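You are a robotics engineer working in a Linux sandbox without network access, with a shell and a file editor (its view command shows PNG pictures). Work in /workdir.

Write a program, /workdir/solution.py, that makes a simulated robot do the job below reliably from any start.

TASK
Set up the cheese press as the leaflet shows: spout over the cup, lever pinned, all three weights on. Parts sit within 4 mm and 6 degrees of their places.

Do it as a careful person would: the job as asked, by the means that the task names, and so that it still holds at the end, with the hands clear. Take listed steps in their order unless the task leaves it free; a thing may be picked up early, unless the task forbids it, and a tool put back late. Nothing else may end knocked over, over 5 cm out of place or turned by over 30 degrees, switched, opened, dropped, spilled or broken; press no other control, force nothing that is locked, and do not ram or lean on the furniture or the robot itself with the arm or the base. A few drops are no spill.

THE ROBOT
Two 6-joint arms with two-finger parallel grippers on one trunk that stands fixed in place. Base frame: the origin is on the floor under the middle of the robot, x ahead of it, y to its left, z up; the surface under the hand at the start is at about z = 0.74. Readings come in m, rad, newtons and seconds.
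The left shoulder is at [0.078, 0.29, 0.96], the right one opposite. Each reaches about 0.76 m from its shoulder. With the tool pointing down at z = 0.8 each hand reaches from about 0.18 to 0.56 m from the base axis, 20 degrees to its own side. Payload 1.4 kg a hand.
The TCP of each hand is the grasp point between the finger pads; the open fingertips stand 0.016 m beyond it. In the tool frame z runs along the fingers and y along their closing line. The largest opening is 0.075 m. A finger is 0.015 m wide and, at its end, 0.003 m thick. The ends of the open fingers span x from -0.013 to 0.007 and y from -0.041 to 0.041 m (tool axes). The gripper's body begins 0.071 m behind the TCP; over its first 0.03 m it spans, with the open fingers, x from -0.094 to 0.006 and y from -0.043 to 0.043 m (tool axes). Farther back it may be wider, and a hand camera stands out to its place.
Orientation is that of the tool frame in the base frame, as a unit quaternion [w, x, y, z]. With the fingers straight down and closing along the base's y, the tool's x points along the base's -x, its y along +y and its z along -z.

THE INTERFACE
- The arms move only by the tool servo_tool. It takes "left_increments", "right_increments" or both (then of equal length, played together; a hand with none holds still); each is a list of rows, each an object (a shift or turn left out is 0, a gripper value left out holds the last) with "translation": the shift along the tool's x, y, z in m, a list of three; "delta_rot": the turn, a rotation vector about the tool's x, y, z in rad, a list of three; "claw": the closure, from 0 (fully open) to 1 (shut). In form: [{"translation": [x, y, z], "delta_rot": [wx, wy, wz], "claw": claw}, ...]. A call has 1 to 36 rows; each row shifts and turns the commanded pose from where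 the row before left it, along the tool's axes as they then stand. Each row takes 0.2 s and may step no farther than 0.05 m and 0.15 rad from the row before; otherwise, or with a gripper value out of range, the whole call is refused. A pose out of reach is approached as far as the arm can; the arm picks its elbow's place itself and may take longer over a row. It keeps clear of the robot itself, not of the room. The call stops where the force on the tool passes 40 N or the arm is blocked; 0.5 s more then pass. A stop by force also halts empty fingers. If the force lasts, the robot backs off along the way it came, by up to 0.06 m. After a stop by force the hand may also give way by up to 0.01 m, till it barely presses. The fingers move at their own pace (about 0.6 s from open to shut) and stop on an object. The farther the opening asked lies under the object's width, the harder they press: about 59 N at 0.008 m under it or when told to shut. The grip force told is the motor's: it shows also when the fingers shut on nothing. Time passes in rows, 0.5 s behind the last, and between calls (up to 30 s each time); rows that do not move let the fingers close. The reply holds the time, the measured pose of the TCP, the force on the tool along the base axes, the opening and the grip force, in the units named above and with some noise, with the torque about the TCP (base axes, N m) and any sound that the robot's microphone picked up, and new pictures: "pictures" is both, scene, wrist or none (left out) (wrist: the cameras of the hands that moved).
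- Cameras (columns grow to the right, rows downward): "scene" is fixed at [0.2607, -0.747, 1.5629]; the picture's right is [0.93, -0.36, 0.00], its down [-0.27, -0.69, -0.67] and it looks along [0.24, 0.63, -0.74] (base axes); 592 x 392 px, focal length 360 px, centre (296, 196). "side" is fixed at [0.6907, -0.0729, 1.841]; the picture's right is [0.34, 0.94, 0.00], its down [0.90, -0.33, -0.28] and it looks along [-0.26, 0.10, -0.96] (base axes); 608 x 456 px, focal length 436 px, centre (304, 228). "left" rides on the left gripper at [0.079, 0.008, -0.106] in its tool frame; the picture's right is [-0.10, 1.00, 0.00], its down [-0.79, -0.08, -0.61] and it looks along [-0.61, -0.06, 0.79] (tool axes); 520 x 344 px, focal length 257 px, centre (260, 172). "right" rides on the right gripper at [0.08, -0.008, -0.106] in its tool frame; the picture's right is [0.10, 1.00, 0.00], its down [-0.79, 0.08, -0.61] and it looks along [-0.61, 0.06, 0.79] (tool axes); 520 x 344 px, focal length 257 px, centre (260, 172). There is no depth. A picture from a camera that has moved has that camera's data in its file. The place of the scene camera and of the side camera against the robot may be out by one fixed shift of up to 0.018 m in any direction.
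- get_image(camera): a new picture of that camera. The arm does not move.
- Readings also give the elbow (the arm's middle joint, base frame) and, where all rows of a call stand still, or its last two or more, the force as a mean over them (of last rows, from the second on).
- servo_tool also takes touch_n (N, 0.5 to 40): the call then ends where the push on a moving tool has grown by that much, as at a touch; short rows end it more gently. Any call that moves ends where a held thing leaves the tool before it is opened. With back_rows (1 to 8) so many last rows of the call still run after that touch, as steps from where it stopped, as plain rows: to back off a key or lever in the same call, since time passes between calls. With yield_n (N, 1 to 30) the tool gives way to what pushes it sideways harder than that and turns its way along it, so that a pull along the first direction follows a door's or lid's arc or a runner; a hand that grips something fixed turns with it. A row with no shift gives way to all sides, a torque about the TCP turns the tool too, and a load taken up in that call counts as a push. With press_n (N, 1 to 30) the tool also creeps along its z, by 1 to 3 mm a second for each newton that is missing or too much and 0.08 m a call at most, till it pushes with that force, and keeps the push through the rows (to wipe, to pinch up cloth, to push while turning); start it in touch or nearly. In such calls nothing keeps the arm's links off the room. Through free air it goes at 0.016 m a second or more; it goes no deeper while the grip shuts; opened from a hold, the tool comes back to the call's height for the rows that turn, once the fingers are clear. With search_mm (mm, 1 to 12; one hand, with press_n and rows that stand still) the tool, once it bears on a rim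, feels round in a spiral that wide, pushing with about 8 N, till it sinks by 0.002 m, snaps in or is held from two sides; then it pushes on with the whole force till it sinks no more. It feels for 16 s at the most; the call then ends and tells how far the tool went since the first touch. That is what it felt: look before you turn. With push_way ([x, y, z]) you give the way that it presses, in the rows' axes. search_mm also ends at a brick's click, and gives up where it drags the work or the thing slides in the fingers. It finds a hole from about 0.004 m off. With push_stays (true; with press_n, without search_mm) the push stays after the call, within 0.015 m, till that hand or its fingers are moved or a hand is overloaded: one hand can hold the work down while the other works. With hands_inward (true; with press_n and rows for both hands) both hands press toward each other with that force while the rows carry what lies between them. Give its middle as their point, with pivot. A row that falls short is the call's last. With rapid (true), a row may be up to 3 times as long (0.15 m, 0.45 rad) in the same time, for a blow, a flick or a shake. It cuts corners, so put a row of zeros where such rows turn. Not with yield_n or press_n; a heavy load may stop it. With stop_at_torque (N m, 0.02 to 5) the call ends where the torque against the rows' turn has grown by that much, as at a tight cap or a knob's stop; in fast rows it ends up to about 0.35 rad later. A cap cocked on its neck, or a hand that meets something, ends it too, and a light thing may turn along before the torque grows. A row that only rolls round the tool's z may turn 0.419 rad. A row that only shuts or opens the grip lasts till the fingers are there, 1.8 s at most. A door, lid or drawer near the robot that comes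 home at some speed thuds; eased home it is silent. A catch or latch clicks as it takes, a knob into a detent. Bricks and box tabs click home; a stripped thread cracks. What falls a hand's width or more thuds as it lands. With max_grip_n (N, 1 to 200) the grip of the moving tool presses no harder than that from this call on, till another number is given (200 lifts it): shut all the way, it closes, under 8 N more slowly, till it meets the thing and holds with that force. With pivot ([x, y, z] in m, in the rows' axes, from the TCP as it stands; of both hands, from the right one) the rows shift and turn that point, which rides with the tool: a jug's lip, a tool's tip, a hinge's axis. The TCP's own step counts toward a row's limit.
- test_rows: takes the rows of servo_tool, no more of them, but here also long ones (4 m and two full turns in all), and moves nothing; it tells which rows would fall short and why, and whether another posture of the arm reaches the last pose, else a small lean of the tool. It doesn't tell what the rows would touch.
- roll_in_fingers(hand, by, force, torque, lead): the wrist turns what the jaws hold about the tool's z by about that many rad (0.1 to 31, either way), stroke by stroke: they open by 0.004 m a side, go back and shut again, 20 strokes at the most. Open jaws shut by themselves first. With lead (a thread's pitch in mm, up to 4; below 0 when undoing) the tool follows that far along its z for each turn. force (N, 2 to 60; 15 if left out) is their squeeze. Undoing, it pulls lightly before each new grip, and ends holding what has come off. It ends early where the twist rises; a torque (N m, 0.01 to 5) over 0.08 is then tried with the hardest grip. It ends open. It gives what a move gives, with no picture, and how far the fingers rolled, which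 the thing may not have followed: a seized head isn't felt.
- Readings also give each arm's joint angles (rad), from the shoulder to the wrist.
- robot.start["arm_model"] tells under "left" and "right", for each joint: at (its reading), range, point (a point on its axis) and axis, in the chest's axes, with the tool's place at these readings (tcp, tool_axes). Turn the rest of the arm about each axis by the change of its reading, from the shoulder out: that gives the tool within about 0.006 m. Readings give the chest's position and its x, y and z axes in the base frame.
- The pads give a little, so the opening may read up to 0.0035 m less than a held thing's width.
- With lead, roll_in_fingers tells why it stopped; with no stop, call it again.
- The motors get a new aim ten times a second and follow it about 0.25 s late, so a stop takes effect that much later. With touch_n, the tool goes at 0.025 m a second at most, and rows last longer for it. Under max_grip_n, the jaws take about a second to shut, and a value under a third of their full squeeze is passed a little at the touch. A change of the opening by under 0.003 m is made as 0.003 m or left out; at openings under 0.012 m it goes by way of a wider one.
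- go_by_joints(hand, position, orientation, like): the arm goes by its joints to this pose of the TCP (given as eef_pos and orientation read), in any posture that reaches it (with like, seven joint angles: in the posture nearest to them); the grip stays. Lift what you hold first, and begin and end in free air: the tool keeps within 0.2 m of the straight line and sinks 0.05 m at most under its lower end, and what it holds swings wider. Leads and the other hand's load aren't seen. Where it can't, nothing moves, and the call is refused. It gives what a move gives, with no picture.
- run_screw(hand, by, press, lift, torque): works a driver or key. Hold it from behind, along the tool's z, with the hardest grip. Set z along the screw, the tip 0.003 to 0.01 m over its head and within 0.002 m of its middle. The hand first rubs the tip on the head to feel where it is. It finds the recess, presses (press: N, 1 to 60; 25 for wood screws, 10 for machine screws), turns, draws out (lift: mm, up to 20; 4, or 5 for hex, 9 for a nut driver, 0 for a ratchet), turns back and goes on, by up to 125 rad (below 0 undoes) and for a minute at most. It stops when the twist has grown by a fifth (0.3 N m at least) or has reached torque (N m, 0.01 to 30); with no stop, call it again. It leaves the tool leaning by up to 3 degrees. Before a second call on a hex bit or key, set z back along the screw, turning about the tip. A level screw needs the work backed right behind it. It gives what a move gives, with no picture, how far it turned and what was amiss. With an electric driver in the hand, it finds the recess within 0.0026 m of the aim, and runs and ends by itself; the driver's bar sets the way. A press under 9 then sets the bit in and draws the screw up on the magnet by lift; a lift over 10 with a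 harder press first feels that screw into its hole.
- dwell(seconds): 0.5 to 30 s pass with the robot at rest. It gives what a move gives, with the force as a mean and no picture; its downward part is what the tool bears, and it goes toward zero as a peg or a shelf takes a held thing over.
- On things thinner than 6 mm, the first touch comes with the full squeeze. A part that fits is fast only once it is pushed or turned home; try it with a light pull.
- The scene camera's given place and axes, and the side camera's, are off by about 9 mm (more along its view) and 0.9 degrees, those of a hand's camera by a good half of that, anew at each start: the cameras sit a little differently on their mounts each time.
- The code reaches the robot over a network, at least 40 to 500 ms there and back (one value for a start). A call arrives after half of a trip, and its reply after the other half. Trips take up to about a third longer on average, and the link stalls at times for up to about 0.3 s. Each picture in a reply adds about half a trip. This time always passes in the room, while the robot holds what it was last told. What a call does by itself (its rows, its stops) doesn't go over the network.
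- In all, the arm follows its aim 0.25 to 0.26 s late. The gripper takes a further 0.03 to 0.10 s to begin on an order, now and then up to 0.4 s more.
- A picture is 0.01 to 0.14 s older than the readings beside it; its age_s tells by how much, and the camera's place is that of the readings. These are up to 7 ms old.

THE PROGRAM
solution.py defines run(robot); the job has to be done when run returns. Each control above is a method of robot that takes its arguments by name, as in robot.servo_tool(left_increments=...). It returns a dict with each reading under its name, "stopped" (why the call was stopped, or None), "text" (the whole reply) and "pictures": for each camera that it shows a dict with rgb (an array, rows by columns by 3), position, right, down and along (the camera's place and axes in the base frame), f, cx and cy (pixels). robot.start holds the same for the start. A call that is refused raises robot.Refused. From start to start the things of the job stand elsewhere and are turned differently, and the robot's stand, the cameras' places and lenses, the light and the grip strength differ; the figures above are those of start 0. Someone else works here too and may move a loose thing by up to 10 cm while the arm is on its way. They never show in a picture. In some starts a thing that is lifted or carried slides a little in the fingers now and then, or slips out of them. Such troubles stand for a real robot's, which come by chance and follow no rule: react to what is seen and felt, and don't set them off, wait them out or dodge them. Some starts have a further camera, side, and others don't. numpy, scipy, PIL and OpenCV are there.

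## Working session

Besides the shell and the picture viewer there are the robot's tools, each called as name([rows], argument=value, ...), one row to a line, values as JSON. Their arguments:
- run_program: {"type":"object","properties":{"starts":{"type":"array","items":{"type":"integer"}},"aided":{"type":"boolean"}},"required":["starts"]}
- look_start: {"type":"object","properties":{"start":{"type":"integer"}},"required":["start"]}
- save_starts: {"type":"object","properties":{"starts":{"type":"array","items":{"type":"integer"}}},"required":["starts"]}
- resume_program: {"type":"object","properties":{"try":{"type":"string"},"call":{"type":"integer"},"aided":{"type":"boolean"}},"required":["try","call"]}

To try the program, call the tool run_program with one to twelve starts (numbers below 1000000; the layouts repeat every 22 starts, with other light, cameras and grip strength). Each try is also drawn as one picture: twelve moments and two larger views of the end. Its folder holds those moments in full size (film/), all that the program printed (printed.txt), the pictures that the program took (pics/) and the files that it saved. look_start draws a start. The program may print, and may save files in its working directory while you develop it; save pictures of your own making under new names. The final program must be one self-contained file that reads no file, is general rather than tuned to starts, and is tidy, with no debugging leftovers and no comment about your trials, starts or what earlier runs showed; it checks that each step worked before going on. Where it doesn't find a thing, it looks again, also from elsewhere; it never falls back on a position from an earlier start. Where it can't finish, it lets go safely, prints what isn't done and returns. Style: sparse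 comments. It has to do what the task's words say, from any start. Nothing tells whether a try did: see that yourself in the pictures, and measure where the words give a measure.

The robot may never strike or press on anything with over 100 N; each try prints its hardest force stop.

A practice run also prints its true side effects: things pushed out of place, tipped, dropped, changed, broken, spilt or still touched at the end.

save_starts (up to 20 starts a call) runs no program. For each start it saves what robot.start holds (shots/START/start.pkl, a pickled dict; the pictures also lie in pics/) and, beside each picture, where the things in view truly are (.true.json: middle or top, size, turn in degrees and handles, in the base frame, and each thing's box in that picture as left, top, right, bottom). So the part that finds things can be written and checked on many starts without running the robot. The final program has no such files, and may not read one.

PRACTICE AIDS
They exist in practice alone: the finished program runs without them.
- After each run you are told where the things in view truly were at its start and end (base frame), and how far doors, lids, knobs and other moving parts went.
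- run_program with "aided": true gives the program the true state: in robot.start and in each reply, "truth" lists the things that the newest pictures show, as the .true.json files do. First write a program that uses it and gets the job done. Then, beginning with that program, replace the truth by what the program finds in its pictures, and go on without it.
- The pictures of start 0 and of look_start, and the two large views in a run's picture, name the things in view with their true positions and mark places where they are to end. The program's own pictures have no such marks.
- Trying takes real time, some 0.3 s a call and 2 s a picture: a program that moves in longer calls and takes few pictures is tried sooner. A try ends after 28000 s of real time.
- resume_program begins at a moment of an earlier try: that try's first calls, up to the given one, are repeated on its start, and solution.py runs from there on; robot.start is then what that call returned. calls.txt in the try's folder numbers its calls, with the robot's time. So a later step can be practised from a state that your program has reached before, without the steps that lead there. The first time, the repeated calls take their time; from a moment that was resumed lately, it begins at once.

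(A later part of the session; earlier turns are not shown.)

```bash
cd /workdir && cat src/c_world.py src/i_pilot.py
```

```text
# ----------------------------- one Kalman filter over both arms and all things

def spread(mm, degrees):
    return np.diag(np.r_[np.broadcast_to(mm, 3) * MM, np.broadcast_to(degrees, 3) * DEG] ** 2)


class Frame:
    """A pose that rides on a parent frame; six states hold its error."""

    def __init__(self, world, local, cov, parent=None):
        self.world, self.local, self.parent = world, local, parent
        self.slot = world.reserve(cov)
        world.frames.append(self)

    @property
    def pose(self):
        return self.parent.pose @ self.local if self.parent else self.local

    def sway(self):
        """Twist of this frame for each state of the filter."""
        J = adjoint(inv(self.local)) @ self.parent.sway() if self.parent else np.zeros((6, len(self.world.cov)))
        J[:, self.slot] += np.eye(6)
        return J

    def sway_against(self, other):
        return self.sway() - adjoint(inv(self.pose) @ other.pose) @ other.sway() if other else self.sway()

    def doubt(self, other=None):
        J = self.sway_against(other)
        return J @ self.world.cov @ J.T

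    def correct(self, step):
        self.local = self.local @ nudge(step[self.slot])

    def remap(self, J):
        F = np.eye(J.shape[1])
        F[self.slot] = J
        self.world.cov = F @ self.world.cov @ F.T

    def loosen(self, cov, axes=None):
        """Allows for a motion, given along the axes of another pose."""
        if axes is not None:
            A = adjoint(inv(self.pose) @ axes)
            cov = A @ cov @ A.T
        self.world.cov[self.slot, self.slot] += cov

    def attach(self, parent):
        self.remap(self.sway_against(parent))
        self.local, self.parent = inv(parent.pose) @ self.pose if parent else self.pose, parent

    def reset(self, local, cov, parent=None):
        self.world.cov[self.slot] = self.world.cov[:, self.slot] = 0
        self.world.cov[self.slot, self.slot] = cov
        self.local, self.parent = local, parent


class Thing(Frame):
    def __init__(self, world, name, kind):
        super().__init__(world, EYE, spread(1, 1))
        self.name, self.kind, self.shape = name, kind, SHAPES[kind]
        self.known = self.fitted = False
        self.share = None
        self.turns = rot(1 if kind == 'pin' else 2, np.linspace(0, 2 * math.pi, SYMMETRY.get(kind, 1), endpoint=False))

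    @property
    def middle(self):
        return apply(self.pose, self.shape.middle)

    @property
    def holder(self):
        return self.parent if isinstance(self.parent, Arm) else None

    def unsettle(self, mm, degrees):
        self.loosen(spread(mm, degrees), pose(self.middle))


LINK_MASSES = [(1, (0, 0, 0.13), 1.3), (2, (0.12, 0, 0.055), 1.0), (3, (0.02, 0, -0.05), 0.85), (6, (-0.04, 0, -0.1), 0.6)]
PLAYING, PLAY = [0, 4], np.array([0.14, 0.09]) * DEG
STIFFNESS = np.array([80, 80, 80, 10, 10, 10])
FRICTION, TURNABOUT = np.array([1, 7, 3, 2, 1, 1]) * 1e-3, 0.016
DRIFT = spread(0.85, 0.14)


class Arm(Frame):
    """The true tool frame: joint offsets, backlash, sag, a shifted and leaning foot, and a drifting rest."""

    def __init__(self, world, name, start):
        super().__init__(world, EYE, DRIFT)
        self.name, self.side = name, 1 if name == 'right' else -1
        self.play, self.drag, self.held, self.q = np.zeros(2), np.zeros(6), None, None
        frames = chain(self.side, np.delete(start[name + '_joint angles'], 2))
        self.foot, self.rest = pose(frames[0][:3, 3]), self.torques(frames)
        self.errors = np.r_[np.zeros(6), PLAY * 0.75, 0.8e-3, 0.4e-3, 4e-3, 0, 0, 0, 0, -0.5 * DEG, 0]
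        L = np.diag(np.r_[np.array([0.5, 0.6, 0.9, 3.8, 2.2, 3.8]) * DEG, PLAY / 3, 0.4e-3, 1.2e-3, 3e-3,
                          [6 * MM] * 3, 0.3 * DEG, 0.5 * DEG, 0])
        L[11:14, :6] = -frames[6][:3, :3] @ jacobian(self.side, frames)[:3] @ L[:6, :6]
        self.error_slot = world.reserve(L @ L.T)
        self.read(start)
        self.command, self.lead = self.reading, np.zeros(6)
        self.home = joints_for(self.side, pose((0.29, -0.44 * self.side, 1.03)) @ heading(0, 10))
        picture = start['pictures'][name]
        axes = Rotation.from_matrix(np.c_[picture['right'], picture['down'], picture['along']]).as_matrix()
        mount = inv(chain(self.side, self.q)[6]) @ pose(picture['position'], axes)
        self.camera = Frame(world, mount, spread((3.5, 3.5, 6.5), 0.35), self)
        self.lens = picture['f'], np.array([picture['cx'], picture['cy']]) - 0.5, np.array(picture['rgb'].shape[1::-1])
        logs = np.log(cv2.blur(picture['rgb'], (7, 7))[::4, ::4].reshape(-1, 3) + 4.0)
        green = logs[:, 1] - np.maximum(logs[:, 0], logs[:, 2] + 0.1)
        self.table = np.median(logs[green > np.percentile(green, 85)], 0).astype(np.float32)

    def read(self, reply, passed=()):
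        q = np.delete(reply[self.name + '_joint angles'], 2)
        frames = chain(self.side, q)
        w, x, y, z = reply[self.name + '_orientation']
        told = pose(reply[self.name + '_eef_pos'], Rotation.from_quat([x, y, z, w]).as_matrix())
        trust = np.array([3.5] * 3 + [0.7] * 3)
        J = jacobian(self.side, frames) * trust[:, None]
        q = q + np.linalg.solve(J.T @ J + np.eye(6), J.T @ (trust * twist_of(inv(frames[6]) @ told)))
        if self.q is not None:
            self.travel([np.where(np.abs(p - q) > 0.012, p, np.nan) for p in passed] + [q])
        self.q, self.width = q, reply[self.name + '_width']
        self.reading = chain(self.side, q)[6]
        self.refresh()

    def travel(self, path):
        last, length = self.q, 0.0
        for q in path:
            q = np.where(np.isnan(q), last, q)
            self.play = np.clip(self.play - (q - last)[PLAYING] / PLAY, -1, 1)
            self.drag = np.clip(self.drag + (q - last) / TURNABOUT, -1, 1)
            last, length = q, length + norm(q - last)
        keep = math.exp(-length / 1.5)
        self.local = nudge(keep * twist_of(self.local))
        self.world.cov[self.slot] *= keep
        self.world.cov[:, self.slot] *= keep
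        self.loosen((1 - keep ** 2) * DRIFT + spread(0.12, 0.03))

    def load(self, frames):
        """The torques that bear the held thing."""
        if not self.held:
            return np.zeros(6)
        return twisting(self.side, frames, 9.81 * MASS[self.held.kind] * UP, apply(self.held.local, self.held.shape.centre))

    def torques(self, frames):
        """Gravity's torque on the three joints that bear most of it."""
        own = sum(twisting(self.side, frames, -9.81 * mass * UP, at, link) for link, at, mass in LINK_MASSES)
        return (own - self.load(frames))[1:4]

    def aim(self, q, force=np.zeros(3), point=np.zeros(3)):
        """The poses to command so that the soft joints come to the postures q, bear the load and push with a force."""
        frames, drags = chain(self.side, q), [self.drag]
        for step in np.diff(np.vstack([self.q, q]), axis=0):
            drags.append(np.clip(drags[-1] + step / TURNABOUT, -1, 1))
        torques = self.load(frames) + twisting(self.side, frames, force, point)
        return chain(self.side, q + torques / STIFFNESS + FRICTION * np.reshape(drags[1:], q.shape))[6]

    def refresh(self):
        self.gains = np.eye(6, 11)
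        self.gains[PLAYING, [6, 7]] = self.play
        self.gains[[1, 2, 3], [8, 9, 10]] = self.torques(chain(self.side, self.q)) - self.rest
        self.offset = self.gains @ self.errors[:11]
        self.lean = self.foot @ nudge(self.errors[11:]) @ inv(self.foot)
        self.links = self.frames(self.q)
        self.tool = self.links[6] @ self.local

    def frames(self, q):
        return [self.lean @ T for T in chain(self.side, q + self.offset)]

    def solve(self, T):
        """Joint readings at which the tool truly stands at T."""
        return joints_for(self.side, inv(self.lean) @ T @ inv(self.local)) - self.offset

    @property
    def emptied(self):
        return self.width < max(self.gripped - 6 * MM, self.gripped / 2)

    @property
    def parked(self):
        return np.abs(self.q - self.home).max() < 0.1

    @property
    def pose(self):
        return self.tool

    def sway(self):
        J = super().sway()
        J[:, self.error_slot] = np.c_[jacobian(self.side, self.links) @ self.gains, adjoint(inv(self.tool) @ self.foot)]
        return J

    def correct(self, step):
        super().correct(step)
        self.errors = self.errors + step[self.error_slot]
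        self.refresh()


MASS = {'cup': 0.02, 'pan': 0.08, 'mold': 0.14, 'follower': 0.05, 'post': 0.09, 'bar': 0.09, 'plunger': 0.02,
        'lever': 0.05, 'pin': 0.04, 'spindle': 0.04, 'weight': 0.2}
SYMMETRY = {'cup': 24, 'mold': 24, 'follower': 24, 'post': 2, 'bar': 2, 'plunger': 2, 'pin': 6, 'spindle': 24, 'weight': 24}
NAMES = ['base', 'leaflet', 'rack', 'cup', 'pan', 'mold', 'follower', 'post', 'bar', 'plunger', 'lever', 'pin', 'spindle',
         'weight 1', 'weight 2', 'weight 3']


class World:
    def __init__(self, start):
        self.cov, self.frames = np.zeros((0, 0)), []
        self.left, self.right = self.arms = [Arm(self, name, start) for name in ('left', 'right')]
        self.things = {name: Thing(self, name, name.split()[0]) for name in NAMES}
        self.base = self.things['base']
        self.random, self.top = np.random.default_rng(0), None

    def reserve(self, cov):
        n = len(self.cov)
        self.cov = np.pad(self.cov, (0, len(cov)))
        self.cov[n:, n:] = cov
        return slice(n, len(self.cov))

    def known(self):
        return [thing for thing in self.things.values() if thing.known]

    def other(self, arm):
        return self.left if arm is self.right else self.right

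    def learn(self, frame, other, information, gradient):
        """Takes in a measurement of the frame's twist against another frame, or against the room."""
        def relative():
            return inv(other.pose) @ frame.pose if other else frame.pose

        before, total = relative(), np.zeros(len(self.cov))
        for _ in range(4):
            J = frame.sway_against(other)
            across = self.cov @ J.T
            gain = across @ np.linalg.inv(np.eye(6) + information @ J @ across)
            step = gain @ (gradient - information @ (twist_of(inv(before) @ relative()) - J @ total)) - total
            total += step
            for each in self.frames:
                each.correct(step)
            if np.abs(step).max() < 0.004:
                break
        self.cov = self.cov - gain @ information @ across.T
        self.cov = (self.cov + self.cov.T) / 2

    def assume(self, frame, other, T, cov):
        """Takes in that the frame stands at the pose T, as nearly as cov says in its own axes."""
        information = np.linalg.inv(cov)
        self.learn(frame, other, information, information @ twist_of(inv(frame.pose) @ T))



# ------------------------------------------------------- moving and looking

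MOST_LEAD = np.r_[[0.016] * 3, [0.06] * 3]


def apart(A, B):
    """Shift and turn from A to B, along the room's axes."""
    return np.r_[B[:3, 3] - A[:3, 3], twist_of(B @ inv(A))[3:]]


def led(T, lead):
    return pose(T[..., :3, 3] + lead[..., :3], nudge(lead)[..., :3, :3] @ T[..., :3, :3])


def within_limits(arm, poses):
    return chain(arm.side, np.clip(joints_for(arm.side, np.array(poses)), LOW + 0.02, HIGH - 0.02))[6]


def viewpoints(arm, points, near, far, n=5000):
    """Postures in which the camera has one of the points in the free part of its picture."""
    random = arm.world.random
    H = heading(*random.uniform((-120, 0, -110), (120, 105, 110), (n, 3)).T)
    spots = unit(np.c_[random.uniform((-0.5, -0.45), (0.5, -0.12), (n, 2)), np.ones(n)]) * random.uniform(near, far, (n, 1))
    spots = (H[:, :3, :3] @ apply(arm.camera.local, spots)[..., None])[..., 0]
    Q = arm.solve(pose(random.choice(points, n) - spots) @ H)
    return Q[(slack(Q) > 0.2) & (np.abs(Q[:, 4] - HALF) < 1.0)]


class Pilot:
    def __init__(self, robot):
        self.robot, self.world = robot, World(robot.start)
        self.views = []

    def servo(self, paths, opening=None, **options):
        """Plays the commanded poses of one arm or both, and comes to rest."""
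        paths, rows = {arm: np.concatenate([[arm.command], within_limits(arm, poses)]) for arm, poses in paths.items()}, {}
        for arm, poses in paths.items():
            rows[arm] = [{'translation': t[:3].tolist(), 'delta_rot': t[3:].tolist()}
                         for t in twist_of(inv(poses[:-1]) @ poses[1:])] + [{}]
            if opening is not None:
                rows[arm][0]['claw'] = float(np.clip(1 - opening / WIDEST, 0, 1))
        for part in np.array_split(np.arange(len(poses)), 1 + (len(poses) - 1) // 36):
            try:
                reply = self.robot.servo_tool(**{arm.name + '_increments': [rows[arm][i] for i in part] for arm in rows}, **options)
            except self.robot.Refused as refusal:
                raise Trouble(refusal)
            fault = reply['stopped'] or any('reach' in key for key in reply) and 'out of reach'
            for arm in self.world.arms:
                arm.width = reply[arm.name + '_width']
            for arm, poses in paths.items():
                arm.read(reply, joints_for(arm.side, poses[part]))
                arm.command = poses[min(part[-1] + 1, len(poses) - 1)]
                if fault:
                    arm.command, arm.lead = arm.reading, np.zeros(6)
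            if fault:
                raise Trouble(fault)

    def grip(self, arm, opening, **options):
        self.servo({arm: [arm.command]}, opening, **options)

    def travel(self, arm, goal, opening=None, make_way=True):
        """Goes by a free way to a posture."""
        width, other = arm.width if opening is None else opening, self.world.other(arm)
        if slack(goal) <= 0:
            raise Trouble('out of reach')
        stops = route(arm, goal, width)
        if stops is None and make_way and not other.held and not other.parked:
            self.travel(other, other.home, WIDEST, False)
            stops = route(arm, goal, width)
        if stops is None:
            raise Trouble('no free way')
        Q = np.concatenate([np.linspace(a, b, 30, endpoint=False) for a, b in zip([arm.q] + stops, stops)] + [[goal]])
        T = chain(arm.side, Q)[6]
        tips = apply(T @ arm.held.local, arm.held.shape.skin[:4]) if arm.held else T[:, None, :3, 3]
        effort = np.maximum.reduce([norm(np.diff(T[:, :3, 3], axis=0), axis=1) / 0.032,
                                    norm(np.diff(tips, axis=0), axis=2).max(1) / 0.04,
                                    turn_of(inv(T[:-1]) @ T[1:]) / 0.12, np.abs(np.diff(Q, axis=0)).max(1) / 0.12])
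        done = np.r_[0, np.cumsum(effort)]
        effort = effort * (1 + np.exp(-done[:-1]) + 1.5 * np.exp(done[1:] - done[-1])) * (1.25 if arm.held else 1)
        done = np.r_[0, np.cumsum(effort + 1e-9)]
        times = np.linspace(0, done[-1], 2 + int(done[-1]))[1:]
        Q = np.stack([np.interp(times, done, column) for column in Q.T], 1)
        fading = np.outer(np.exp(-times / 4), apart(arm.aim(arm.q), arm.command))
        self.servo({arm: led(arm.aim(Q), fading)}, opening)
        arm.lead = np.clip(0.7 * apart(arm.aim(arm.q), arm.command), -MOST_LEAD / 2, MOST_LEAD / 2)

    def park(self, arm):
        if not arm.held and not arm.parked:
            self.travel(arm, arm.home, WIDEST)

    def shove(self, moves, step=0.004):
        """Moves tools straight through true poses, at each of which they push with a force at a point of theirs."""
        paths = {arm: [arm.command] for arm in moves[0]}
        for move in moves:
            aims = {arm: led(arm.aim(arm.solve(T), *push), arm.lead) for arm, (T, *push) in move.items()}
            change = norm(np.reshape([apart(paths[arm][-1], aims[arm]) for arm in aims], (-1, 2, 3)), axis=2)
            for arm, aim in aims.items():
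                paths[arm] += list(between(paths[arm][-1], aim, 1 + int((change / (step, 0.06)).max())))
        self.servo({arm: poses[1:] for arm, poses in paths.items()})

    def glide(self, arm, T, learn=0.7, step=0.014):
        """Moves the tool straight toward a true pose, and learns by how much the command has to lead."""
        self.shove([{arm: (T,)}], step)
        arm.lead = np.clip(arm.lead + learn * (apart(arm.aim(arm.q), arm.command) - arm.lead), -MOST_LEAD, MOST_LEAD)

    def bring(self, arm, T, within, marks=np.zeros((1, 3)), most=4, weights=np.ones((3, 3)) * np.eye(3)):
        """Glides until the marks, given in the tool's frame, are near enough to where the pose T has them."""
        for _ in range(most):
            miss = norm((apply(arm.tool, marks) - apply(T, marks)) @ weights, axis=1).max()
            if miss < within and turn_of(inv(T) @ arm.tool) < 1.2 * DEG:
                return
            self.glide(arm, T)
        if norm(arm.tool[:3, 3] - T[:3, 3]) > 0.012:
            raise Trouble('the hand is held up')

    def snap(self, arm):
        view = View(self.world, arm, self.robot.get_image(camera=arm.name)['pictures'][arm.name])
        self.views = self.views[-11:] + [view]
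        return view

    def follow(self, view, thing, closely):
        """Tracks a thing in a picture, allowing for some slip if it isn't just where it was."""
        if thing.holder:
            thing.loosen(spread((0.3, 0.05, 0.3), (0.1, 0.4, 0.1)), thing.holder.tool)
            slip = finger_slip(thing)
        else:
            turn, lift = min(12, 0.6 / thing.shape.radius), 0.1 if thing is self.world.base else 1
            slip = about_middle(thing.shape, thing.pose, spread((7, 7, 1.5 * lift), (lift, lift, turn)))
            slip *= 0.06 if thing.fitted else 1
        return track(view, thing, slip, 0.78 if closely else 0.35)

    def look(self, arm, *wanted):
        """Takes a picture and brings the known things up to date; gives those that were seen."""
        view, seen = self.snap(arm), []
        eye = view.pose[:3, 3]
        things = sorted(self.world.known(), key=lambda t: norm(t.middle - eye) / t.shape.radius ** 0.5)
        for thing in things:
            if thing in wanted or len(seen) < 6 and norm(thing.middle - eye) < 0.55:
                state = self.follow(view, thing, thing in wanted)
                seen += [thing] * bool(state)
                gone = state is False and (thing in wanted or len(view.shows(thing.middle[None], [])))
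                if gone and not thing.holder and not thing.fitted:
                    self.mislay(thing)
        view.pose = arm.camera.pose
        return seen

    def mislay(self, thing):
        thing.known = False

    def view_from(self, arm, Q, rate, keep_off=None, most=70):
        """Goes to the free posture among Q that has the best rating; tells whether there was one."""
        Q = Q[:600]
        Q = Q[Room(arm).clearance(Q, WIDEST) > 0.024]
        if keep_off is not None and len(Q):
            Q = Q[gaps_between(body_beads(arm.frames(Q), WIDEST), RADII, *keep_off) > 0.03]
        Q = Q[:most]
        rates = np.array([rate(Eye(self.world, arm, T, WIDEST), q) for T, q in zip(arm.frames(Q)[6], Q)])
        rates = rates * np.exp(-0.08 * norm((Q - arm.q) * PACE, axis=1))
        for i in np.argsort(-rates)[:3]:
            if rates[i] > 0:
                with suppress(Trouble):
                    self.travel(arm, Q[i], WIDEST, False)
                    return True
        return False

    def overhead(self, arm, points, near, far):
        """Viewpoints at which the hand stays above anything that may stand on the table."""
        Q = viewpoints(arm, points, near, far, 9000)
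        T = arm.frames(Q)[6]
        return Q[(lowest(arm, Q) > CRUISE + 0.01) & (T[:, 0, 3] < 0.62) & (T[:, 2, 2] < -0.6)]

    def calibrate(self, arm):
        """Learns the arm's errors from the base of the press, seen in unlike postures."""
        base, used = self.world.base, []

        def rate(eye, q):
            novelty = min([1.3] + [norm((q - p) * (0.7, 1, 1, 1, 1.3, 1)) for p in used])
            return min(eye.sight(base.shape, base.pose, eye.screens(base), 60).weight.sum(), 700) * novelty

        for x, y, yaw, pitch in ((0.4, 0.08, 25, 16), (0.42, 0.02, 30, 28), (0.34, 0.14, 15, 20), (0.44, 0.2, 45, 28)) * 2:
            if not base.known:
                self.travel(arm, joints_for(arm.side, pose((x, -arm.side * y, 1.03)) @ heading(arm.side * yaw, pitch)), WIDEST)
            elif not self.view_from(arm, self.overhead(arm, [base.middle - 0.05 * UP], 0.28, 0.42), rate):
                continue
            view = self.snap(arm)
            if not (base.known and track(view, base, least=0.6)):
                base.known = False
                if not (find([view], base, roughly=True) and track(view, base)):
                    continue
                used = used[:2]
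            used.append(arm.q)
            if len(used) == 5:
                break
        if len(used) < 3:
            raise Trouble('the base of the press was not found')

    def scan(self, arm, cells, wanted):
        """Takes the picture that shows most of the places which are still wanted."""
        def shown(eye):
            index = eye.shows(cells, eye.screens())
            return index, np.minimum(0.38 / norm(cells[index] - eye.pose[:3, 3], axis=1), 1.1) ** 3

        def rate(eye, _):
            index, sharpness = shown(eye)
            return np.minimum(wanted[index], 1) @ sharpness

        points = cells[(wanted > 0.5 * wanted.max()) & (arm.side * cells[:, 1] < 0.15)]
        if not len(points) or not self.view_from(arm, self.overhead(arm, points, 0.28, 0.45), rate):
            return False
        self.look(arm)
        index, sharpness = shown(self.views[-1])
        wanted[index] *= np.exp(-0.9 * sharpness)
        return True

    def survey(self):
        world = self.world
        cells = grid(np.arange(0.19, 0.82, 0.04), np.arange(-0.56, 0.57, 0.04), [TABLE + 0.012])
        wanted, views = np.ones(len(cells)), []
        for arm in world.arms:
            find_mount(View(world, arm, self.robot.start['pictures'][arm.name]))
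        self.park(world.left)
        for arm in world.arms[::-1]:
            self.calibrate(arm)
            views.append(self.views[-1])
            for _ in range(5):
                if not world.base.known:
                    self.calibrate(arm)
                if self.scan(arm, cells, wanted):
                    views.append(self.views[-1])
            self.park(arm)
        world.top = Top(views)
        things = [world.things[name] for name in SEARCH_ORDER]
        for thing in things * 2:
            if not thing.known:
                find(views, thing)
        for thing in things:
            if not thing.known:
                with suppress(Trouble):
                    self.seek(thing, earlier=views)

    def seek(self, thing, near=None, earlier=()):
        """Looks for a thing, first near where it was and then everywhere, until it is found."""
        world, views = self.world, list(earlier)
        cells = grid(np.arange(0.17, 0.86, 0.035), np.arange(-0.6, 0.61, 0.035), [TABLE + 0.012])
        cells = cells[world.top.beyond(cells) < 0]
        wanted = 0.1 + (0 * cells[:, 0] if near is None else np.exp(-(norm(cells[:, :2] - near[:2], axis=1) / 0.13) ** 2))
        if near is None and earlier:
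            wanted += Clues(views, thing).hints(cells)
        for count in range(10):
            free = [arm for arm in world.arms if not arm.held]
            arm = max(free, key=lambda arm: wanted ** 2 @ np.exp(-3 * arm.side * cells[:, 1]))
            self.park(world.other(arm))
            if self.scan(arm, cells, wanted):
                views = views[-5:] + self.views[-1:]
                for other in world.things.values():
                    if not other.known and (other is thing or count == 1):
                        find(views if views[1:] else self.views[-2:], other, near if count < 3 and other is thing else None)
            if thing.known:
                return
        raise Trouble('it is not to be found')


SEARCH_ORDER = ['leaflet', 'bar', 'mold', 'pan', 'follower', 'lever', 'rack', 'post', 'cup', 'weight 1', 'weight 2',
                'weight 3', 'plunger', 'pin', 'spindle']
```

```bash
cd /workdir && cat src/a_geometry.py src/d_body.py src/g_room.py; cat t_plan.py | head -40; cat dev/hooks.py
```

```text
"""Assembles the cheese press with two arms, guided by the hand cameras."""
import functools
import itertools
import math
from collections import namedtuple
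from contextlib import suppress

import cv2
import numpy as np
from scipy.linalg import block_diag
from scipy.sparse.csgraph import dijkstra
from scipy.spatial import ConvexHull
from scipy.spatial.distance import cdist
from scipy.spatial.transform import Rotation

MM = 1e-3
DEG = math.pi / 180
TABLE = 0.74
UP = np.array([0.0, 0.0, 1.0])
EYE = np.eye(4)
norm = np.linalg.norm


class Trouble(Exception):
    """A step did not work out."""


# ---------------------------------------------------------------- geometry

def rot(axis, angle):
    """Poses that turn about a coordinate axis; angle may be an array."""
    angle = np.asarray(angle, float)
    T = np.zeros(angle.shape + (4, 4))
    a, b = (axis + 1) % 3, (axis + 2) % 3
    T[..., axis, axis] = T[..., 3, 3] = 1
    T[..., a, a] = T[..., b, b] = np.cos(angle)
    T[..., b, a] = np.sin(angle)
    T[..., a, b] = -T[..., b, a]
    return T


def pose(p=(0, 0, 0), R=None):
    p = np.asarray(p, float)
    R = np.eye(3) if R is None else R
    T = np.zeros(np.broadcast_shapes(p.shape[:-1], R.shape[:-2]) + (4, 4))
    T[..., :3, :3], T[..., :3, 3], T[..., 3, 3] = R, p, 1
    return T


def shift(x=0.0, y=0.0, z=0.0):
    return pose((x * MM, y * MM, z * MM))


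def inv(T):
    R = np.swapaxes(T[..., :3, :3], -1, -2)
    return pose(-(R @ T[..., :3, 3:])[..., 0], R)


def apply(T, P):
    if T.ndim == 2:
        return P @ T[:3, :3].T + T[:3, 3]
    return P @ np.swapaxes(T[..., :3, :3], -1, -2) + T[..., None, :3, 3]


def nudge(twist):
    twist = np.asarray(twist, float)
    return pose(twist[..., :3], Rotation.from_rotvec(twist[..., 3:].copy()).as_matrix())


def twist_of(T):
    return np.concatenate([T[..., :3, 3], Rotation.from_matrix(T[..., :3, :3].copy()).as_rotvec()], -1)


def turn_of(T):
    return np.arccos(np.clip((T[..., 0, 0] + T[..., 1, 1] + T[..., 2, 2] - 1) / 2, -1, 1))


def skew(v):
    K = np.zeros(np.shape(v)[:-1] + (3, 3))
    K[..., 0, 1], K[..., 0, 2], K[..., 1, 2] = -v[..., 2], v[..., 1], -v[..., 0]
    return K - np.swapaxes(K, -1, -2)


def adjoint(T):
    A = np.zeros((6, 6))
    A[:3, :3] = A[3:, 3:] = T[:3, :3]
    A[:3, 3:] = skew(T[:3, 3]) @ T[:3, :3]
    return A


def unit(v):
    return v / (norm(v, axis=-1, keepdims=True) + 1e-12)


def grid(*axes):
    return np.stack(np.meshgrid(*axes, indexing='ij'), -1).reshape(-1, len(axes)).astype(float)


def between(A, B, n):
    """Poses on the straight way from A to B, without A."""
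    return A @ nudge(np.outer(np.arange(1, n + 1) / n, twist_of(inv(A) @ B)))


# -------------------------------------------------------------- kinematics

HALF = math.pi / 2
LOW = np.array([-2.583, -1.536, 0.24, -1.536, 0.035, -2.059])
HIGH = np.array([3.019, 2.059, 3.054, 1.536, 3.107, 2.059])
UPPER, FORE, BEND, DROP = 0.264, math.hypot(0.245, 0.06), math.atan2(0.245, 0.06), 0.074
DOWN = rot(1, math.pi)
FLANGE = DOWN @ shift(44, 0, 166.3)


def heading(yaw, pitch, roll=0.0):
    """A tool pointing down, pitched forward and yawed, then rolled about its fingers; in degrees."""
    return rot(2, yaw * DEG) @ rot(1, -pitch * DEG) @ DOWN @ rot(2, roll * DEG)


def chain(side, q):
    """The six link frames and the tool frame."""
    q = np.moveaxis(np.asarray(q, float), -1, 0)
    steps = [(shift(60, -300 * side, 960), rot(2, side * q[0])), (shift(20), rot(1, q[1])),
             (shift(z=264), rot(1, q[2] - HALF)), (shift(245, 0, 60), rot(1, q[3] - HALF)),
             (shift(z=-74), rot(0, -side * (q[4] - HALF))), (EYE, rot(2, -side * q[5]))]
    frames, T = [], EYE
    for offset, turn in steps:
        T = T @ offset @ turn
        frames.append(T)
    return frames + [T @ FLANGE]


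def joints_for(side, T):
    """Inverse kinematics; toward a pose that is too far away, the arm is all but stretched."""
    W = T @ inv(FLANGE)
    w = W[..., :3, 3] - [0.06, -0.3 * side, 0.96]
    azimuth = np.arctan2(w[..., 1], w[..., 0])
    M = rot(2, -azimuth)[..., :3, :3] @ W[..., :3, :3]
    sway = np.arcsin(np.clip(-M[..., 1, 2], -1, 1))
    pitch = np.arctan2(M[..., 0, 2], M[..., 2, 2])
    roll = np.arctan2(M[..., 1, 0], M[..., 1, 1])
    r = np.hypot(w[..., 0], w[..., 1]) - 0.02 + DROP * np.sin(pitch)
    z = w[..., 2] + DROP * np.cos(pitch)
    k = np.clip((r * r + z * z - UPPER ** 2 - FORE ** 2) / (2 * UPPER * FORE), -0.99, 0.986)
    fold = np.arccos(k)
    shoulder = np.arctan2(r, z) - np.arctan2(FORE * np.sin(fold), UPPER + FORE * k)
    elbow = fold - BEND + HALF
    return np.stack([side * azimuth, shoulder, elbow, pitch - shoulder - elbow + math.pi,
                     HALF - side * sway, -side * roll], -1)


def hinges(side):
    return zip((2, 1, 1, 1, 0, 2), (side, 1, 1, 1, -side, -side))


def jacobian(side, frames):
    """Twist of the tool, in its own frame, for each joint."""
    back = inv(frames[6])
    return np.stack([sign * adjoint(back @ T)[:, 3 + axis] for T, (axis, sign) in zip(frames, hinges(side))], 1)


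def twisting(side, frames, force, point, link=6):
    """The torque that a force at a point of some link puts on each joint."""
    at = frames[link][..., :3, :] @ np.r_[point, 1]
    return np.stack([(j <= link) * sign * (np.cross(at - T[..., :3, 3], force) * T[..., :3, axis]).sum(-1)
                     for j, (T, (axis, sign)) in enumerate(zip(frames, hinges(side)))], -1)


def slack(q):
    """Distance from the nearest joint limit or singular posture."""
    room = np.minimum(q - LOW, HIGH - q) - [0, 0, 0.21, 0, 0.2, 0]
    ahead = UPPER * np.sin(q[..., 1]) - FORE * np.cos(q[..., 1] + q[..., 2] + BEND) + DROP * np.sin(q[..., 1:4].sum(-1))
    return np.nan_to_num(np.minimum(room.min(-1), 5 * (ahead - 0.03)), nan=-1.0)


# ------------------------------------------- the robot's own room, as spheres

def beads(a, b, radius, n):
    return np.c_[np.linspace(a, b, n), np.full(n, radius)] * MM


FINGER = Shape(Block([(7, 0, 15), (-8, 0, 13.5), (7, 2, 14), (8, 6.3, -15), (8, 0, -15), (-28, 0, -15)], BLACK),
               Block([(8, 6.3, -15), (8, 0, -15), (-28, 0, -15), (9.5, 19.5, -51), (9.5, 19.5, -71), (9.5, 0, -71),
                      (-66, 0, -71), (-66, 19.5, -71)], BLACK), box((-94, 9), (-36, 20), (-95, -70), BLACK))
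FINGER_OUTLINE = np.array([(-40, 0, -35), (-7.9, 0, 13.2), (5.2, 0, 14.7), (6.9, 2.1, 13.4), (8, 6.3, -15.1),
                           (9.7, 19.5, -51.1)]) * MM
FINGER_BEADS = np.concatenate([beads((front - r, r, z), (back + r, r, z), r, n) for z, r, front, back, n in [
    (14.5, 1.5, 6, -11, 5), (10.5, 2, 7.5, -13, 5), (5.5, 2.5, 7.5, -14, 5), (0, 3, 7.5, -18, 5), (-6, 4, 8, -23, 5),
    (-13, 5, 8, -29, 5), (-22, 6.5, 9, -36, 5), (-32, 8, 9, -45, 5), (-44, 10.5, 10, -56, 4), (-58, 13, 10, -80, 5)]])
HAND_BEADS = np.concatenate([beads((-10, y, -86), (-78, y, -86), 21, 4) for y in (-28, 0, 28)] + [
    beads((-44, 0, -112), (-44, 0, -166), 42, 3), beads((10, 0, -122), (55, 0, -116), 15, 3),
    beads((82, -7, -109), (82, 7, -109), 19, 2)])
ARM_BEADS = [(1, beads((0, 0, 60), (0, 0, 264), 46, 5)), (2, beads((20, 0, 50), (245, 0, 60), 42, 6)),
             (3, beads((0, 0, -10), (35, 0, -74), 44, 3))]
SHELF = Shape(box((-110, 160), 435, (785, 880), DARK), rod(45, (0, 1700), DARK, shift(-40)))
HAND = np.r_[FINGER_BEADS, FINGER_BEADS * [1, -1, 1, 1], HAND_BEADS]
SPREADING = np.outer(np.repeat((0.5, -0.5, 0), (len(FINGER_BEADS), len(FINGER_BEADS), len(HAND_BEADS))), (0, 1, 0))
RADII = np.concatenate([b[:, 3] for _, b in ARM_BEADS] + [HAND[:, 3]])
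LINKS, WIDEST = len(RADII) - len(HAND), 0.075


def hand_beads(T, width):
    return apply(T, HAND[:, :3] + np.multiply.outer(width, SPREADING))


def body_beads(frames, width):
    """Centres of the spheres of a whole arm; those of the links come first."""
    return np.concatenate([apply(frames[link], b[:, :3]) for link, b in ARM_BEADS] + [hand_beads(frames[6], width)], -2)


def finger_poses(T, width):
    return [T @ np.diag([1.0, side, 1, 1]) @ pose((0, width / 2, 0)) for side in (1, -1)]



# -------------------------------------------------- keeping clear of things

FAR, WALL, CRUISE = 0.035, 0.65, TABLE + 0.215
PACE = np.array([1.3, 1.2, 1.0, 0.7, 0.7, 0.5])


def gaps_to(shape, T, P, radii, far=FAR):
    """The least room between a shape at the pose T and each row of spheres."""
    off = P - apply(T, shape.middle)
    gaps = np.sqrt(np.einsum('...i,...i', off, off)) - shape.radius - radii
    near = gaps < far
    if near.any():
        Q, radii = apply(inv(T), P[near]), np.broadcast_to(radii, near.shape)[near]
        boxed = np.maximum.reduce(list((np.abs(Q - shape.middle) + shape.low - shape.middle).T))
        closer = boxed - radii < far
        boxed[closer] = shape.distance(Q[closer])
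        gaps[near] = boxed - radii
    return gaps.min(-1)


def gaps_between(P, radii, others, other_radii):
    """The least room between each row of spheres and one set of other spheres."""
    gaps = np.full(P.shape[:-1], FAR)
    radii = np.broadcast_to(radii, gaps.shape)
    low, high = others.min(0) - 0.13, others.max(0) + 0.13
    near = np.flatnonzero(((P > low) & (P < high)).all(-1))
    for part in np.array_split(near, 1 + len(near) // 10000):
        apart = cdist(P.reshape(-1, 3)[part], others) - other_radii
        gaps.flat[part] = apart.min(1) - radii.flat[part]
    return gaps.min(-1)


class Room:
    """What one arm has to keep clear of; beside is a posture in which to imagine the other arm."""

    def __init__(self, arm, without=(), beside=None):
        world, other, self.arm = arm.world, arm.world.other(arm), arm
        skipped = [*without, arm.held, None if beside is None else other.held]
        self.shapes = [(t.shape, t.pose) for t in world.known() if t not in skipped] + [(SHELF, EYE)]
        self.beads = body_beads(other.links if beside is None else other.frames(beside), other.width)

    def gaps(self, P, radii):
        above = (P[..., 2] - radii).min(-1) - TABLE
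        gaps = [np.minimum(3 * above + MM, above + 8 * MM), WALL - (np.abs(P[..., 1]) + radii).max(-1)]
        gaps += [gaps_to(shape, T, P, radii) for shape, T in self.shapes]
        return np.minimum.reduce(gaps + [gaps_between(P, radii, self.beads, RADII) - 6 * MM])

    def allowed(self, Q, width):
        """The room that the robot's own guard leaves; it goes by the readings."""
        return gaps_to(SHELF, EYE, hand_beads(chain(self.arm.side, Q)[6], width), HAND[:, 3]) - 9 * MM

    def clearance(self, Q, width=None, loaded=False):
        """The least room at each posture; none where the posture can't be had."""
        gaps, valid = np.full(Q.shape[:-1], -1.0), slack(Q) > 0
        width = np.broadcast_to(self.arm.width if width is None else width, valid.shape).ravel()
        held, index = self.arm.held, np.flatnonzero(valid)
        for part in np.array_split(index, 1 + len(index) // 600) if len(index) else ():
            frames = self.arm.frames(Q.reshape(-1, 6)[part])
            P = body_beads(frames, width[part])
            room = [self.gaps(P, RADII), self.allowed(Q.reshape(-1, 6)[part], width[part])]
            if loaded and held:
                T = frames[6] @ held.local
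                room += [self.gaps(apply(T, held.shape.probes), MM),
                         gaps_to(held.shape, EYE, apply(inv(T), P[:, :LINKS]), RADII[:LINKS])]
            gaps.flat[part] = np.minimum.reduce(room)
        return gaps


def lowest(arm, Q):
    """The height of the lowest point of the hand and of what it holds."""
    T = arm.frames(Q)[6]
    z = (hand_beads(T, arm.width)[..., 2] - HAND[:, 3]).min(-1)
    return np.minimum(z, apply(T @ arm.held.local, arm.held.shape.probes)[..., 2].min(-1)) if arm.held else z


def route(arm, goal, width, margin=0.016):
    """Postures to pass on a free way to the goal; None if there is none. A load is kept low where all is known."""
    room, random, ends = Room(arm), arm.world.random, np.array([arm.q, goal])
    tools, given = arm.frames(ends)[6], room.clearance(ends, width, True)

    def free(Q, most=margin):
        away = norm((Q[:, None] - ends) * PACE, axis=2)
        return room.clearance(Q, width, True) > np.minimum((given - 1.5 * MM + 0.06 * away).min(1), most)

    def clear(a, b, most=margin):
        return free(np.linspace(a, b, 3 + int(norm((b - a) * PACE) / 0.03)), most).all()

    def rise(q, tool):
        stairs = [q]
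        while lowest(arm, stairs[-1]) < CRUISE and len(stairs) < 9:
            tool = shift(z=40) @ tool
            higher = arm.solve(tool)
            if slack(higher) < 0.08:
                higher = stairs[-1] - [0, 0.08, 0, 0, 0, 0]
                tool = arm.frames(higher)[6]
            if not clear(stairs[-1], higher):
                break
            stairs.append(higher)
        return stairs

    if norm(tools[0, :3, 3] - tools[1, :3, 3]) < 0.08 and turn_of(inv(tools[0]) @ tools[1]) < 0.7 and clear(*ends):
        return [goal]
    up, down = rise(arm.q, tools[0]), rise(goal, tools[1])
    if arm.held and len(arm.world.known()) == len(NAMES):
        for level in np.arange(TABLE + 0.035, CRUISE, 0.04):
            a, b = (stairs[:1 + (lowest(arm, np.array(stairs)) < level).sum()] for stairs in (up, down))
            if clear(a[-1], b[-1], 0.028):
                return a[1:] + b[::-1]
    if clear(up[-1], down[-1]):
        return up[1:] + down[::-1]
    stairs = np.array(up + down[::-1])
    blend = random.uniform(-0.2, 1.2, (900, 1))
    nodes = up[-1] + blend * (down[-1] - up[-1]) + random.normal(0, 0.55, (900, 6)) * random.random((900, 1)) ** 0.7
    nodes = nodes[slack(nodes) > 0.1][:400]
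    nodes = np.r_[stairs, nodes[free(nodes)][:220]]
    low = np.clip((CRUISE - lowest(arm, nodes)) / 0.06, 0, 3)
    cost, checked = (cdist(nodes * PACE, nodes * PACE) + 0.15) * (1 + low + low[:, None]), set()
    for _ in range(400):
        before = dijkstra(cost, indices=0, return_predecessors=True)[1]
        way = [len(stairs) - 1]
        while way[-1] > 0:
            way.append(before[way[-1]])
        if way[-1] < 0:
            break
        for a, b in zip(way, way[1:]):
            if (a, b) not in checked and not clear(nodes[a], nodes[b]):
                cost[a, b] = cost[b, a] = np.inf
                break
            checked.add((a, b))
        else:
            return list(nodes[way[-2::-1]])
    return route(arm, goal, width, margin / 2) if margin > 0.01 else None
from dv import *
import tl,sys,os
ALL=os.environ.get('ALL')
def world_of(s):
    w=World(tl.start(s));tp=true_poses(tl.truth(s))
    for k,(T,tilt) in tp.items():
        if tilt and k=='post': c=apply(T,SHAPES[k].middle); T=pose(c)@rot(2,math.pi)@rot(1,92*DEG)@pose(-SHAPES[k].middle)
        elif tilt:
            rests=resting_poses(SHAPES[k]);r=rests[np.argmin(np.abs(rests[:,2,2]))];c=apply(T,SHAPES[k].middle)
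            T=pose((c[0],c[1],TABLE))@rot(2,np.arctan2(T[1,2],T[0,2])-np.arctan2(r[1,2],r[0,2]))@r;T[:2,3]-=apply(T,SHAPES[k].middle)[:2]-c[:2]
        if k in w.things: w.things[k].reset(T,spread(.5,.1));w.things[k].known=True
    b=w.base.pose;l=w.things['leaflet'];l.reset(pose((b[0,3]+.245,b[1,3],TABLE))@rot(2,-HALF),spread(1,1));l.known=True
    class Tp:
        def beyond(s,P): return np.maximum(np.abs(P[...,1])-.62,.2-P[...,0])
    w.top=Tp()
    for a in w.arms: a.q=a.home;a.refresh()
    return w
def desc(arm,T):
    q=arm.solve(T);return '%s%.0f'%(arm.name[0].upper(),np.arccos(-T[2,2])/DEG)
if __name__=='__main__':
  for s in map(int,sys.argv[1:]):
    w=world_of(s);j=Job.__new__(Job);j.world=w;out=[f'L{s} base {w.base.pose[:2,3]}']
    for st in STEPS:
        t=w.things[st.name];t0=time.time();txt='';bad=False
        if not t.known: out.append(st.name+' unknown');t.known=True;t.reset(j.seat(st),spread(.1,.1));continue
        for k in range(6):
            seat=j.seat(st);carry=-(seat[:3,:3]@st.way)*(st.depth+HOVER)
            try: m=plan(t,seat,carry,.045*UP,[w.left] if t.kind=="pin" else w.arms)
            except Trouble as e: txt+=' FAIL';bad=True;break
            a=m.arm
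            def put(a,T,wd): a.q=a.solve(T);a.width=wd;a.refresh();a.q=a.solve(T);a.refresh()
            if not t.holder:
                txt+=' %s(%.1f)'%(desc(a,t.pose@m.first.grip),m.cost);put(a,t.pose@m.first.grip,m.first.width);t.reset(inv(m.first.held),spread(.1,.1),a);a.held=t;txt+='~'*int(turn_of(inv(m.first.held)@m.first.grip)/.2)
            elif m.kind=='relay':
                txt+=' RELAY';t.reset(m.at@m.berth.grip@t.local,spread(.1,.1));a.held=None
            elif m.kind=='handover':
                txt+=' HAND';b=w.other(a);put(b,m.at@m.second.grip,m.second.width);t.reset(inv(m.second.grip),spread(.1,.1),b);a.held=None;b.held=t
            else:
                txt+='>%s(%.1f)'%(desc(a,seat@m.berth.grip),m.cost);break
        for a in w.arms: a.held=None;a.q=a.home;a.width=.075;a.refresh()
import re, resource, pickle as _pickle, time as _time, traceback as _tb, os as _os
cv2.setNumThreads(1)
np.set_printoptions(precision=1, suppress=True, linewidth=200)
RESUME = UPTO = None
LIMIT, PATCH = 1500, ''
_NAME = {'cheese press base': 'base', 'guide post': 'post', 'cross bar': 'bar', 'plunger': 'plunger', 'press lever': 'lever', 'pivot pin': 'pin', 'weight spindle': 'spindle', 'iron weight': 'weight', 'follower': 'follower', 'whey cup': 'cup', 'curd mold': 'mold', 'drip pan': 'pan'}
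_tap = None


def say(*a):
    if _tap and a[0] is not None: print('%4d %6.1f' % (_tap.n, _tap.clock), *a, file=_tap.text, flush=True)


class Tap:
    def __init__(s, robot):
        global _tap
        s.robot, s.start, s.Refused, s.n, s.clock, s.last = robot, robot.start, robot.Refused, 0, 0, robot.start
        s.f, s.text, _tap = open('log.pkl', 'wb'), open('log.txt', 'w'), s
        s.keep('start', {}, robot.start)

    def keep(s, *rec):
        _pickle.dump((s.n, *rec), s.f); s.f.flush()

    def __getattr__(s, name):
        def call(**k):
            if s.clock > LIMIT: raise SystemExit
            r = getattr(s.robot, name)(**k)
            s.n += 1; s.clock = r.get('clock', s.clock); s.last = {**s.last, **r}
            s.keep(name, k, {**r, 'pictures': {c: {**p, 'rgb': cv2.imencode('.jpg', p['rgb'], [1, 97, cv2.IMWRITE_JPEG_SAMPLING_FACTOR, cv2.IMWRITE_JPEG_SAMPLING_FACTOR_444])[1]} for c, p in r.get('pictures', {}).items()}})
            extra = {x: v for x, v in r.items() if v and not x.startswith(('left_', 'right_', 'chest')) and x not in ('clock', 'text', 'pictures', 'truth') and 'allow a turn' not in x and not x.startswith('stop') or x == 'stopped' and v}
            if extra: say('   !!', name, extra)
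            return r
        return call


def _wrap(owner, name, before=None, after=None):
    f = owner[name] if isinstance(owner, dict) else getattr(owner, name)
    def g(*a, **k):
        if before: say(before(*a, **k))
        t0 = _time.process_time()
        r = f(*a, **k)
        if after: say(after(r, *a, **k), '[%.1fs]' % (_time.process_time() - t0) if _time.process_time() - t0 > 1.5 else '')
        return r
    owner.__setitem__(name, g) if isinstance(owner, dict) else setattr(owner, name, g)


def _err(t):
    c = [np.array(x['centre']) for x in _tap.last.get('truth') or [] if _NAME.get(x['name']) == t.kind]
    if not c: return ''
    e = min((t.middle - x for x in c), key=norm) * 1e3
    return '(%.1f %.1f %.1f)' % tuple(e) if norm(e) > 1.5 or t.holder else ''


def _looked(seen, job, arm, *wanted):
    w = job.world
    _tap.keep('look', arm.name, dict(cam=arm.camera.pose, tools=[a.tool for a in w.arms], beads=[body_beads(a.links, a.width) for a in w.arms], things={t.name: t.pose for t in w.known()}))
    return '    look %s ' % arm.name[0] + ' '.join('%s%s%.0f%s' % (t.name[:3], ':' if t in seen else '?', 100 * (getattr(t, 'share', 0) or 0), _err(t)) for t in w.things.values() if t in seen or t in wanted)


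def _glid(r, job, arm, T, *a, **k):
    f = _tap.last[arm.name + '_contact_force']
    return '      glide %s off %s lead %s F %s' % (arm.name[0], apart(T, arm.tool) * 1e3, arm.lead[:3] * 1e3, np.array(f))


def _at(arm, T): return '%s (%.3f %.3f %.3f) pitch %.0f' % (arm.name, *T[:3, 3], math.acos(-T[2, 2]) / DEG)


_g = globals()
_wrap(Pilot, 'look', after=_looked)
_wrap(Pilot, 'glide', after=_glid)
_wrap(Pilot, 'travel', after=lambda r, j, arm, *a: '    travel ' + _at(arm, arm.tool))
_wrap(Pilot, 'grip', after=lambda r, j, arm, o, **k: '    grip %s %.1f -> %.1f mm %.0f N' % (arm.name, o * 1e3, arm.width * 1e3, _tap.last[arm.name + '_finger_force']))
_wrap(Pilot, 'mislay', lambda j, t: '  MISLAID ' + t.name)
_wrap(Pilot, 'seek', lambda j, t, *a, **k: '  SEEK ' + t.name)
_wrap(_g, 'regain', after=lambda r, v, t: '  REGAIN %s %s' % (t.name, r))
_wrap(Job, 'inspect', lambda j: 'STEP inspect')
_wrap(Pilot, 'calibrate', after=lambda r, j, a: '  calibrated %s dq %s t %s base %s' % (a.name, a.errors[:6] / DEG, a.errors[11:14] * 1e3, _err(j.world.base)))
_wrap(_g, 'find', after=lambda r, v, t, *a, **k: '  find %s %s %s tilt %.0f %s %s' % (t.name, r, t.middle * 1e3, math.acos(min(1, t.pose[2, 2])) / DEG, _err(t) if r else '', ' '.join('%.2f/%.2f' % d for d in sorted(t.debug)[::-1][:3])))
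_wrap(_g, 'plan', after=lambda m, t, *a, **k: '  plan %s: %s cost %.1f %s' % (t.name, m.kind, m.cost, _at(m.arm, t.pose @ m.first.grip)) if m else '  plan None')
_wrap(Job, 'recover', lambda j, t, e: '  TROUBLE %s: %s' % (t.name, e))
_wrap(Job, 'misfit', after=lambda r, j, t, s: '  misfit %s %.1f mm %.1f %.1f deg' % (t.name, r[0] * 1e3, r[1] / DEG, r[2] / DEG) if r[0] < .03 else None)
_wrap(Job, 'look_over', lambda j, t, *a: '  LOOK_OVER ' + t[0].name)
_wrap(PinFit, 'thread', lambda f: '  THREAD', lambda r, f: '  threaded %s %s' % (r, _fitlog(f)))
def _fitlog(f): return 'gap %.1f off %s F %s' % (f.gap * 1e3, apart(f.target(f.gap), f.arm.tool) * 1e3, np.array(_tap.last[f.arm.name + '_contact_force']))
_wrap(Pilot, 'shove', after=lambda r, j, m, *a: '      shove F %s' % [np.array(_tap.last[x.name + '_contact_force']) for x in m[0]] if len(next(iter(m[-1].values()))) > 1 and next(iter(m[-1].values()))[1].any() else None)
_wrap(Fit, 'press', after=lambda r, f, *a: '      press %s %s' % (a, _fitlog(f)))
for _n in ('slide', 'tip_in', 'enter'): _wrap(Fit, _n, after=lambda r, f, *a, _n=_n: '    %s %s %s' % (_n, r, _fitlog(f)))
_wrap(Fit, 'run', lambda f: '  FIT %s %s' % (f.thing.name, f.arm.name))
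_wrap(Fit, 'withdraw', lambda f: '  WITHDRAW %s gap %.1f' % (f.thing.name, f.gap * 1e3))
for _n in ('take', 'put_down', 'hand_over'): _wrap(Job, _n, lambda j, a, t, *x, _n=_n: '  %s %s %s' % (_n.upper(), t.name, a.name))


class _P(_pickle.Pickler):
    def persistent_id(s, o):
        if isinstance(o, type) and _g.get(o.__name__) is o and o.__module__ == Job.__module__: return 'c' + o.__name__
        if isinstance(o, Shape): return 's' + next(k for k, v in SHAPES.items() if v is o)
        if isinstance(o, (Tap, View)): return 'r'


class _U(_pickle.Unpickler):
    def persistent_load(s, i): return _g[i[1:]] if i[0] == 'c' else SHAPES[i[1:]] if i[0] == 's' else None


_mount = Job.mount


def _mount_saved(job, step, *a, **k):
    if UPTO and not a and STEPS.index(step) >= UPTO: raise SystemExit
    with open('ck_%d_%.2f.pkl' % (_tap.n, _tap.clock), 'wb') as f: _P(f).dump((_tap.n, job))
    say('STEP', step.name + '(aside)' * bool(a))
    r = _mount(job, step, *a, **k)
    say('DONE' if r else 'FAILED', step.name)
    return r


Job.mount, _run, _clear, _Job = _mount_saved, run, Job.clear_the_way, Job


def run(robot):
    tap = Tap(robot)
    try:
        if robot.start['clock'] > 0:
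            import glob
            found = [p for p in glob.glob('/workdir/runs/*_start%s/ck_*_*.pkl' % re.search(r'start(\d+)', _os.getcwd()).group(1)) if abs(float(p[:-4].split('_')[-1]) - robot.start['clock']) < 0.9]
            tap.n, job = min((_U(open(p, 'rb')).load() for p in ([RESUME] if RESUME else found)), key=lambda c: sum(norm(a.q - np.delete(robot.start[a.name + '_joint angles'], 2)) for a in c[1].world.arms))
            say('resume', robot.start['clock'], [norm(a.q - np.delete(robot.start[a.name + '_joint angles'], 2)) for a in job.world.arms])
            tap.clock = robot.start['clock']; exec(PATCH)
            job.robot, job.views = tap, []
            for a in job.world.arms: a.__dict__.setdefault('drag', np.zeros(6))
            Job.survey, Job.__new__, Job.__init__ = (lambda j: None), (lambda c, r: job), (lambda j, r: None)
            type(job).clear_the_way = _clear if not job.world.things['cup'].fitted else lambda j: None
            _run(tap)
        else:
            _run(tap)
    except SystemExit:
        pass
    except Exception:
        say(_tb.format_exc()); print(_tb.format_exc()[-600:])
    say('END cpu %.0f mem %d' % (_time.process_time(), resource.getrusage(0).ru_maxrss / 1e3))
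```

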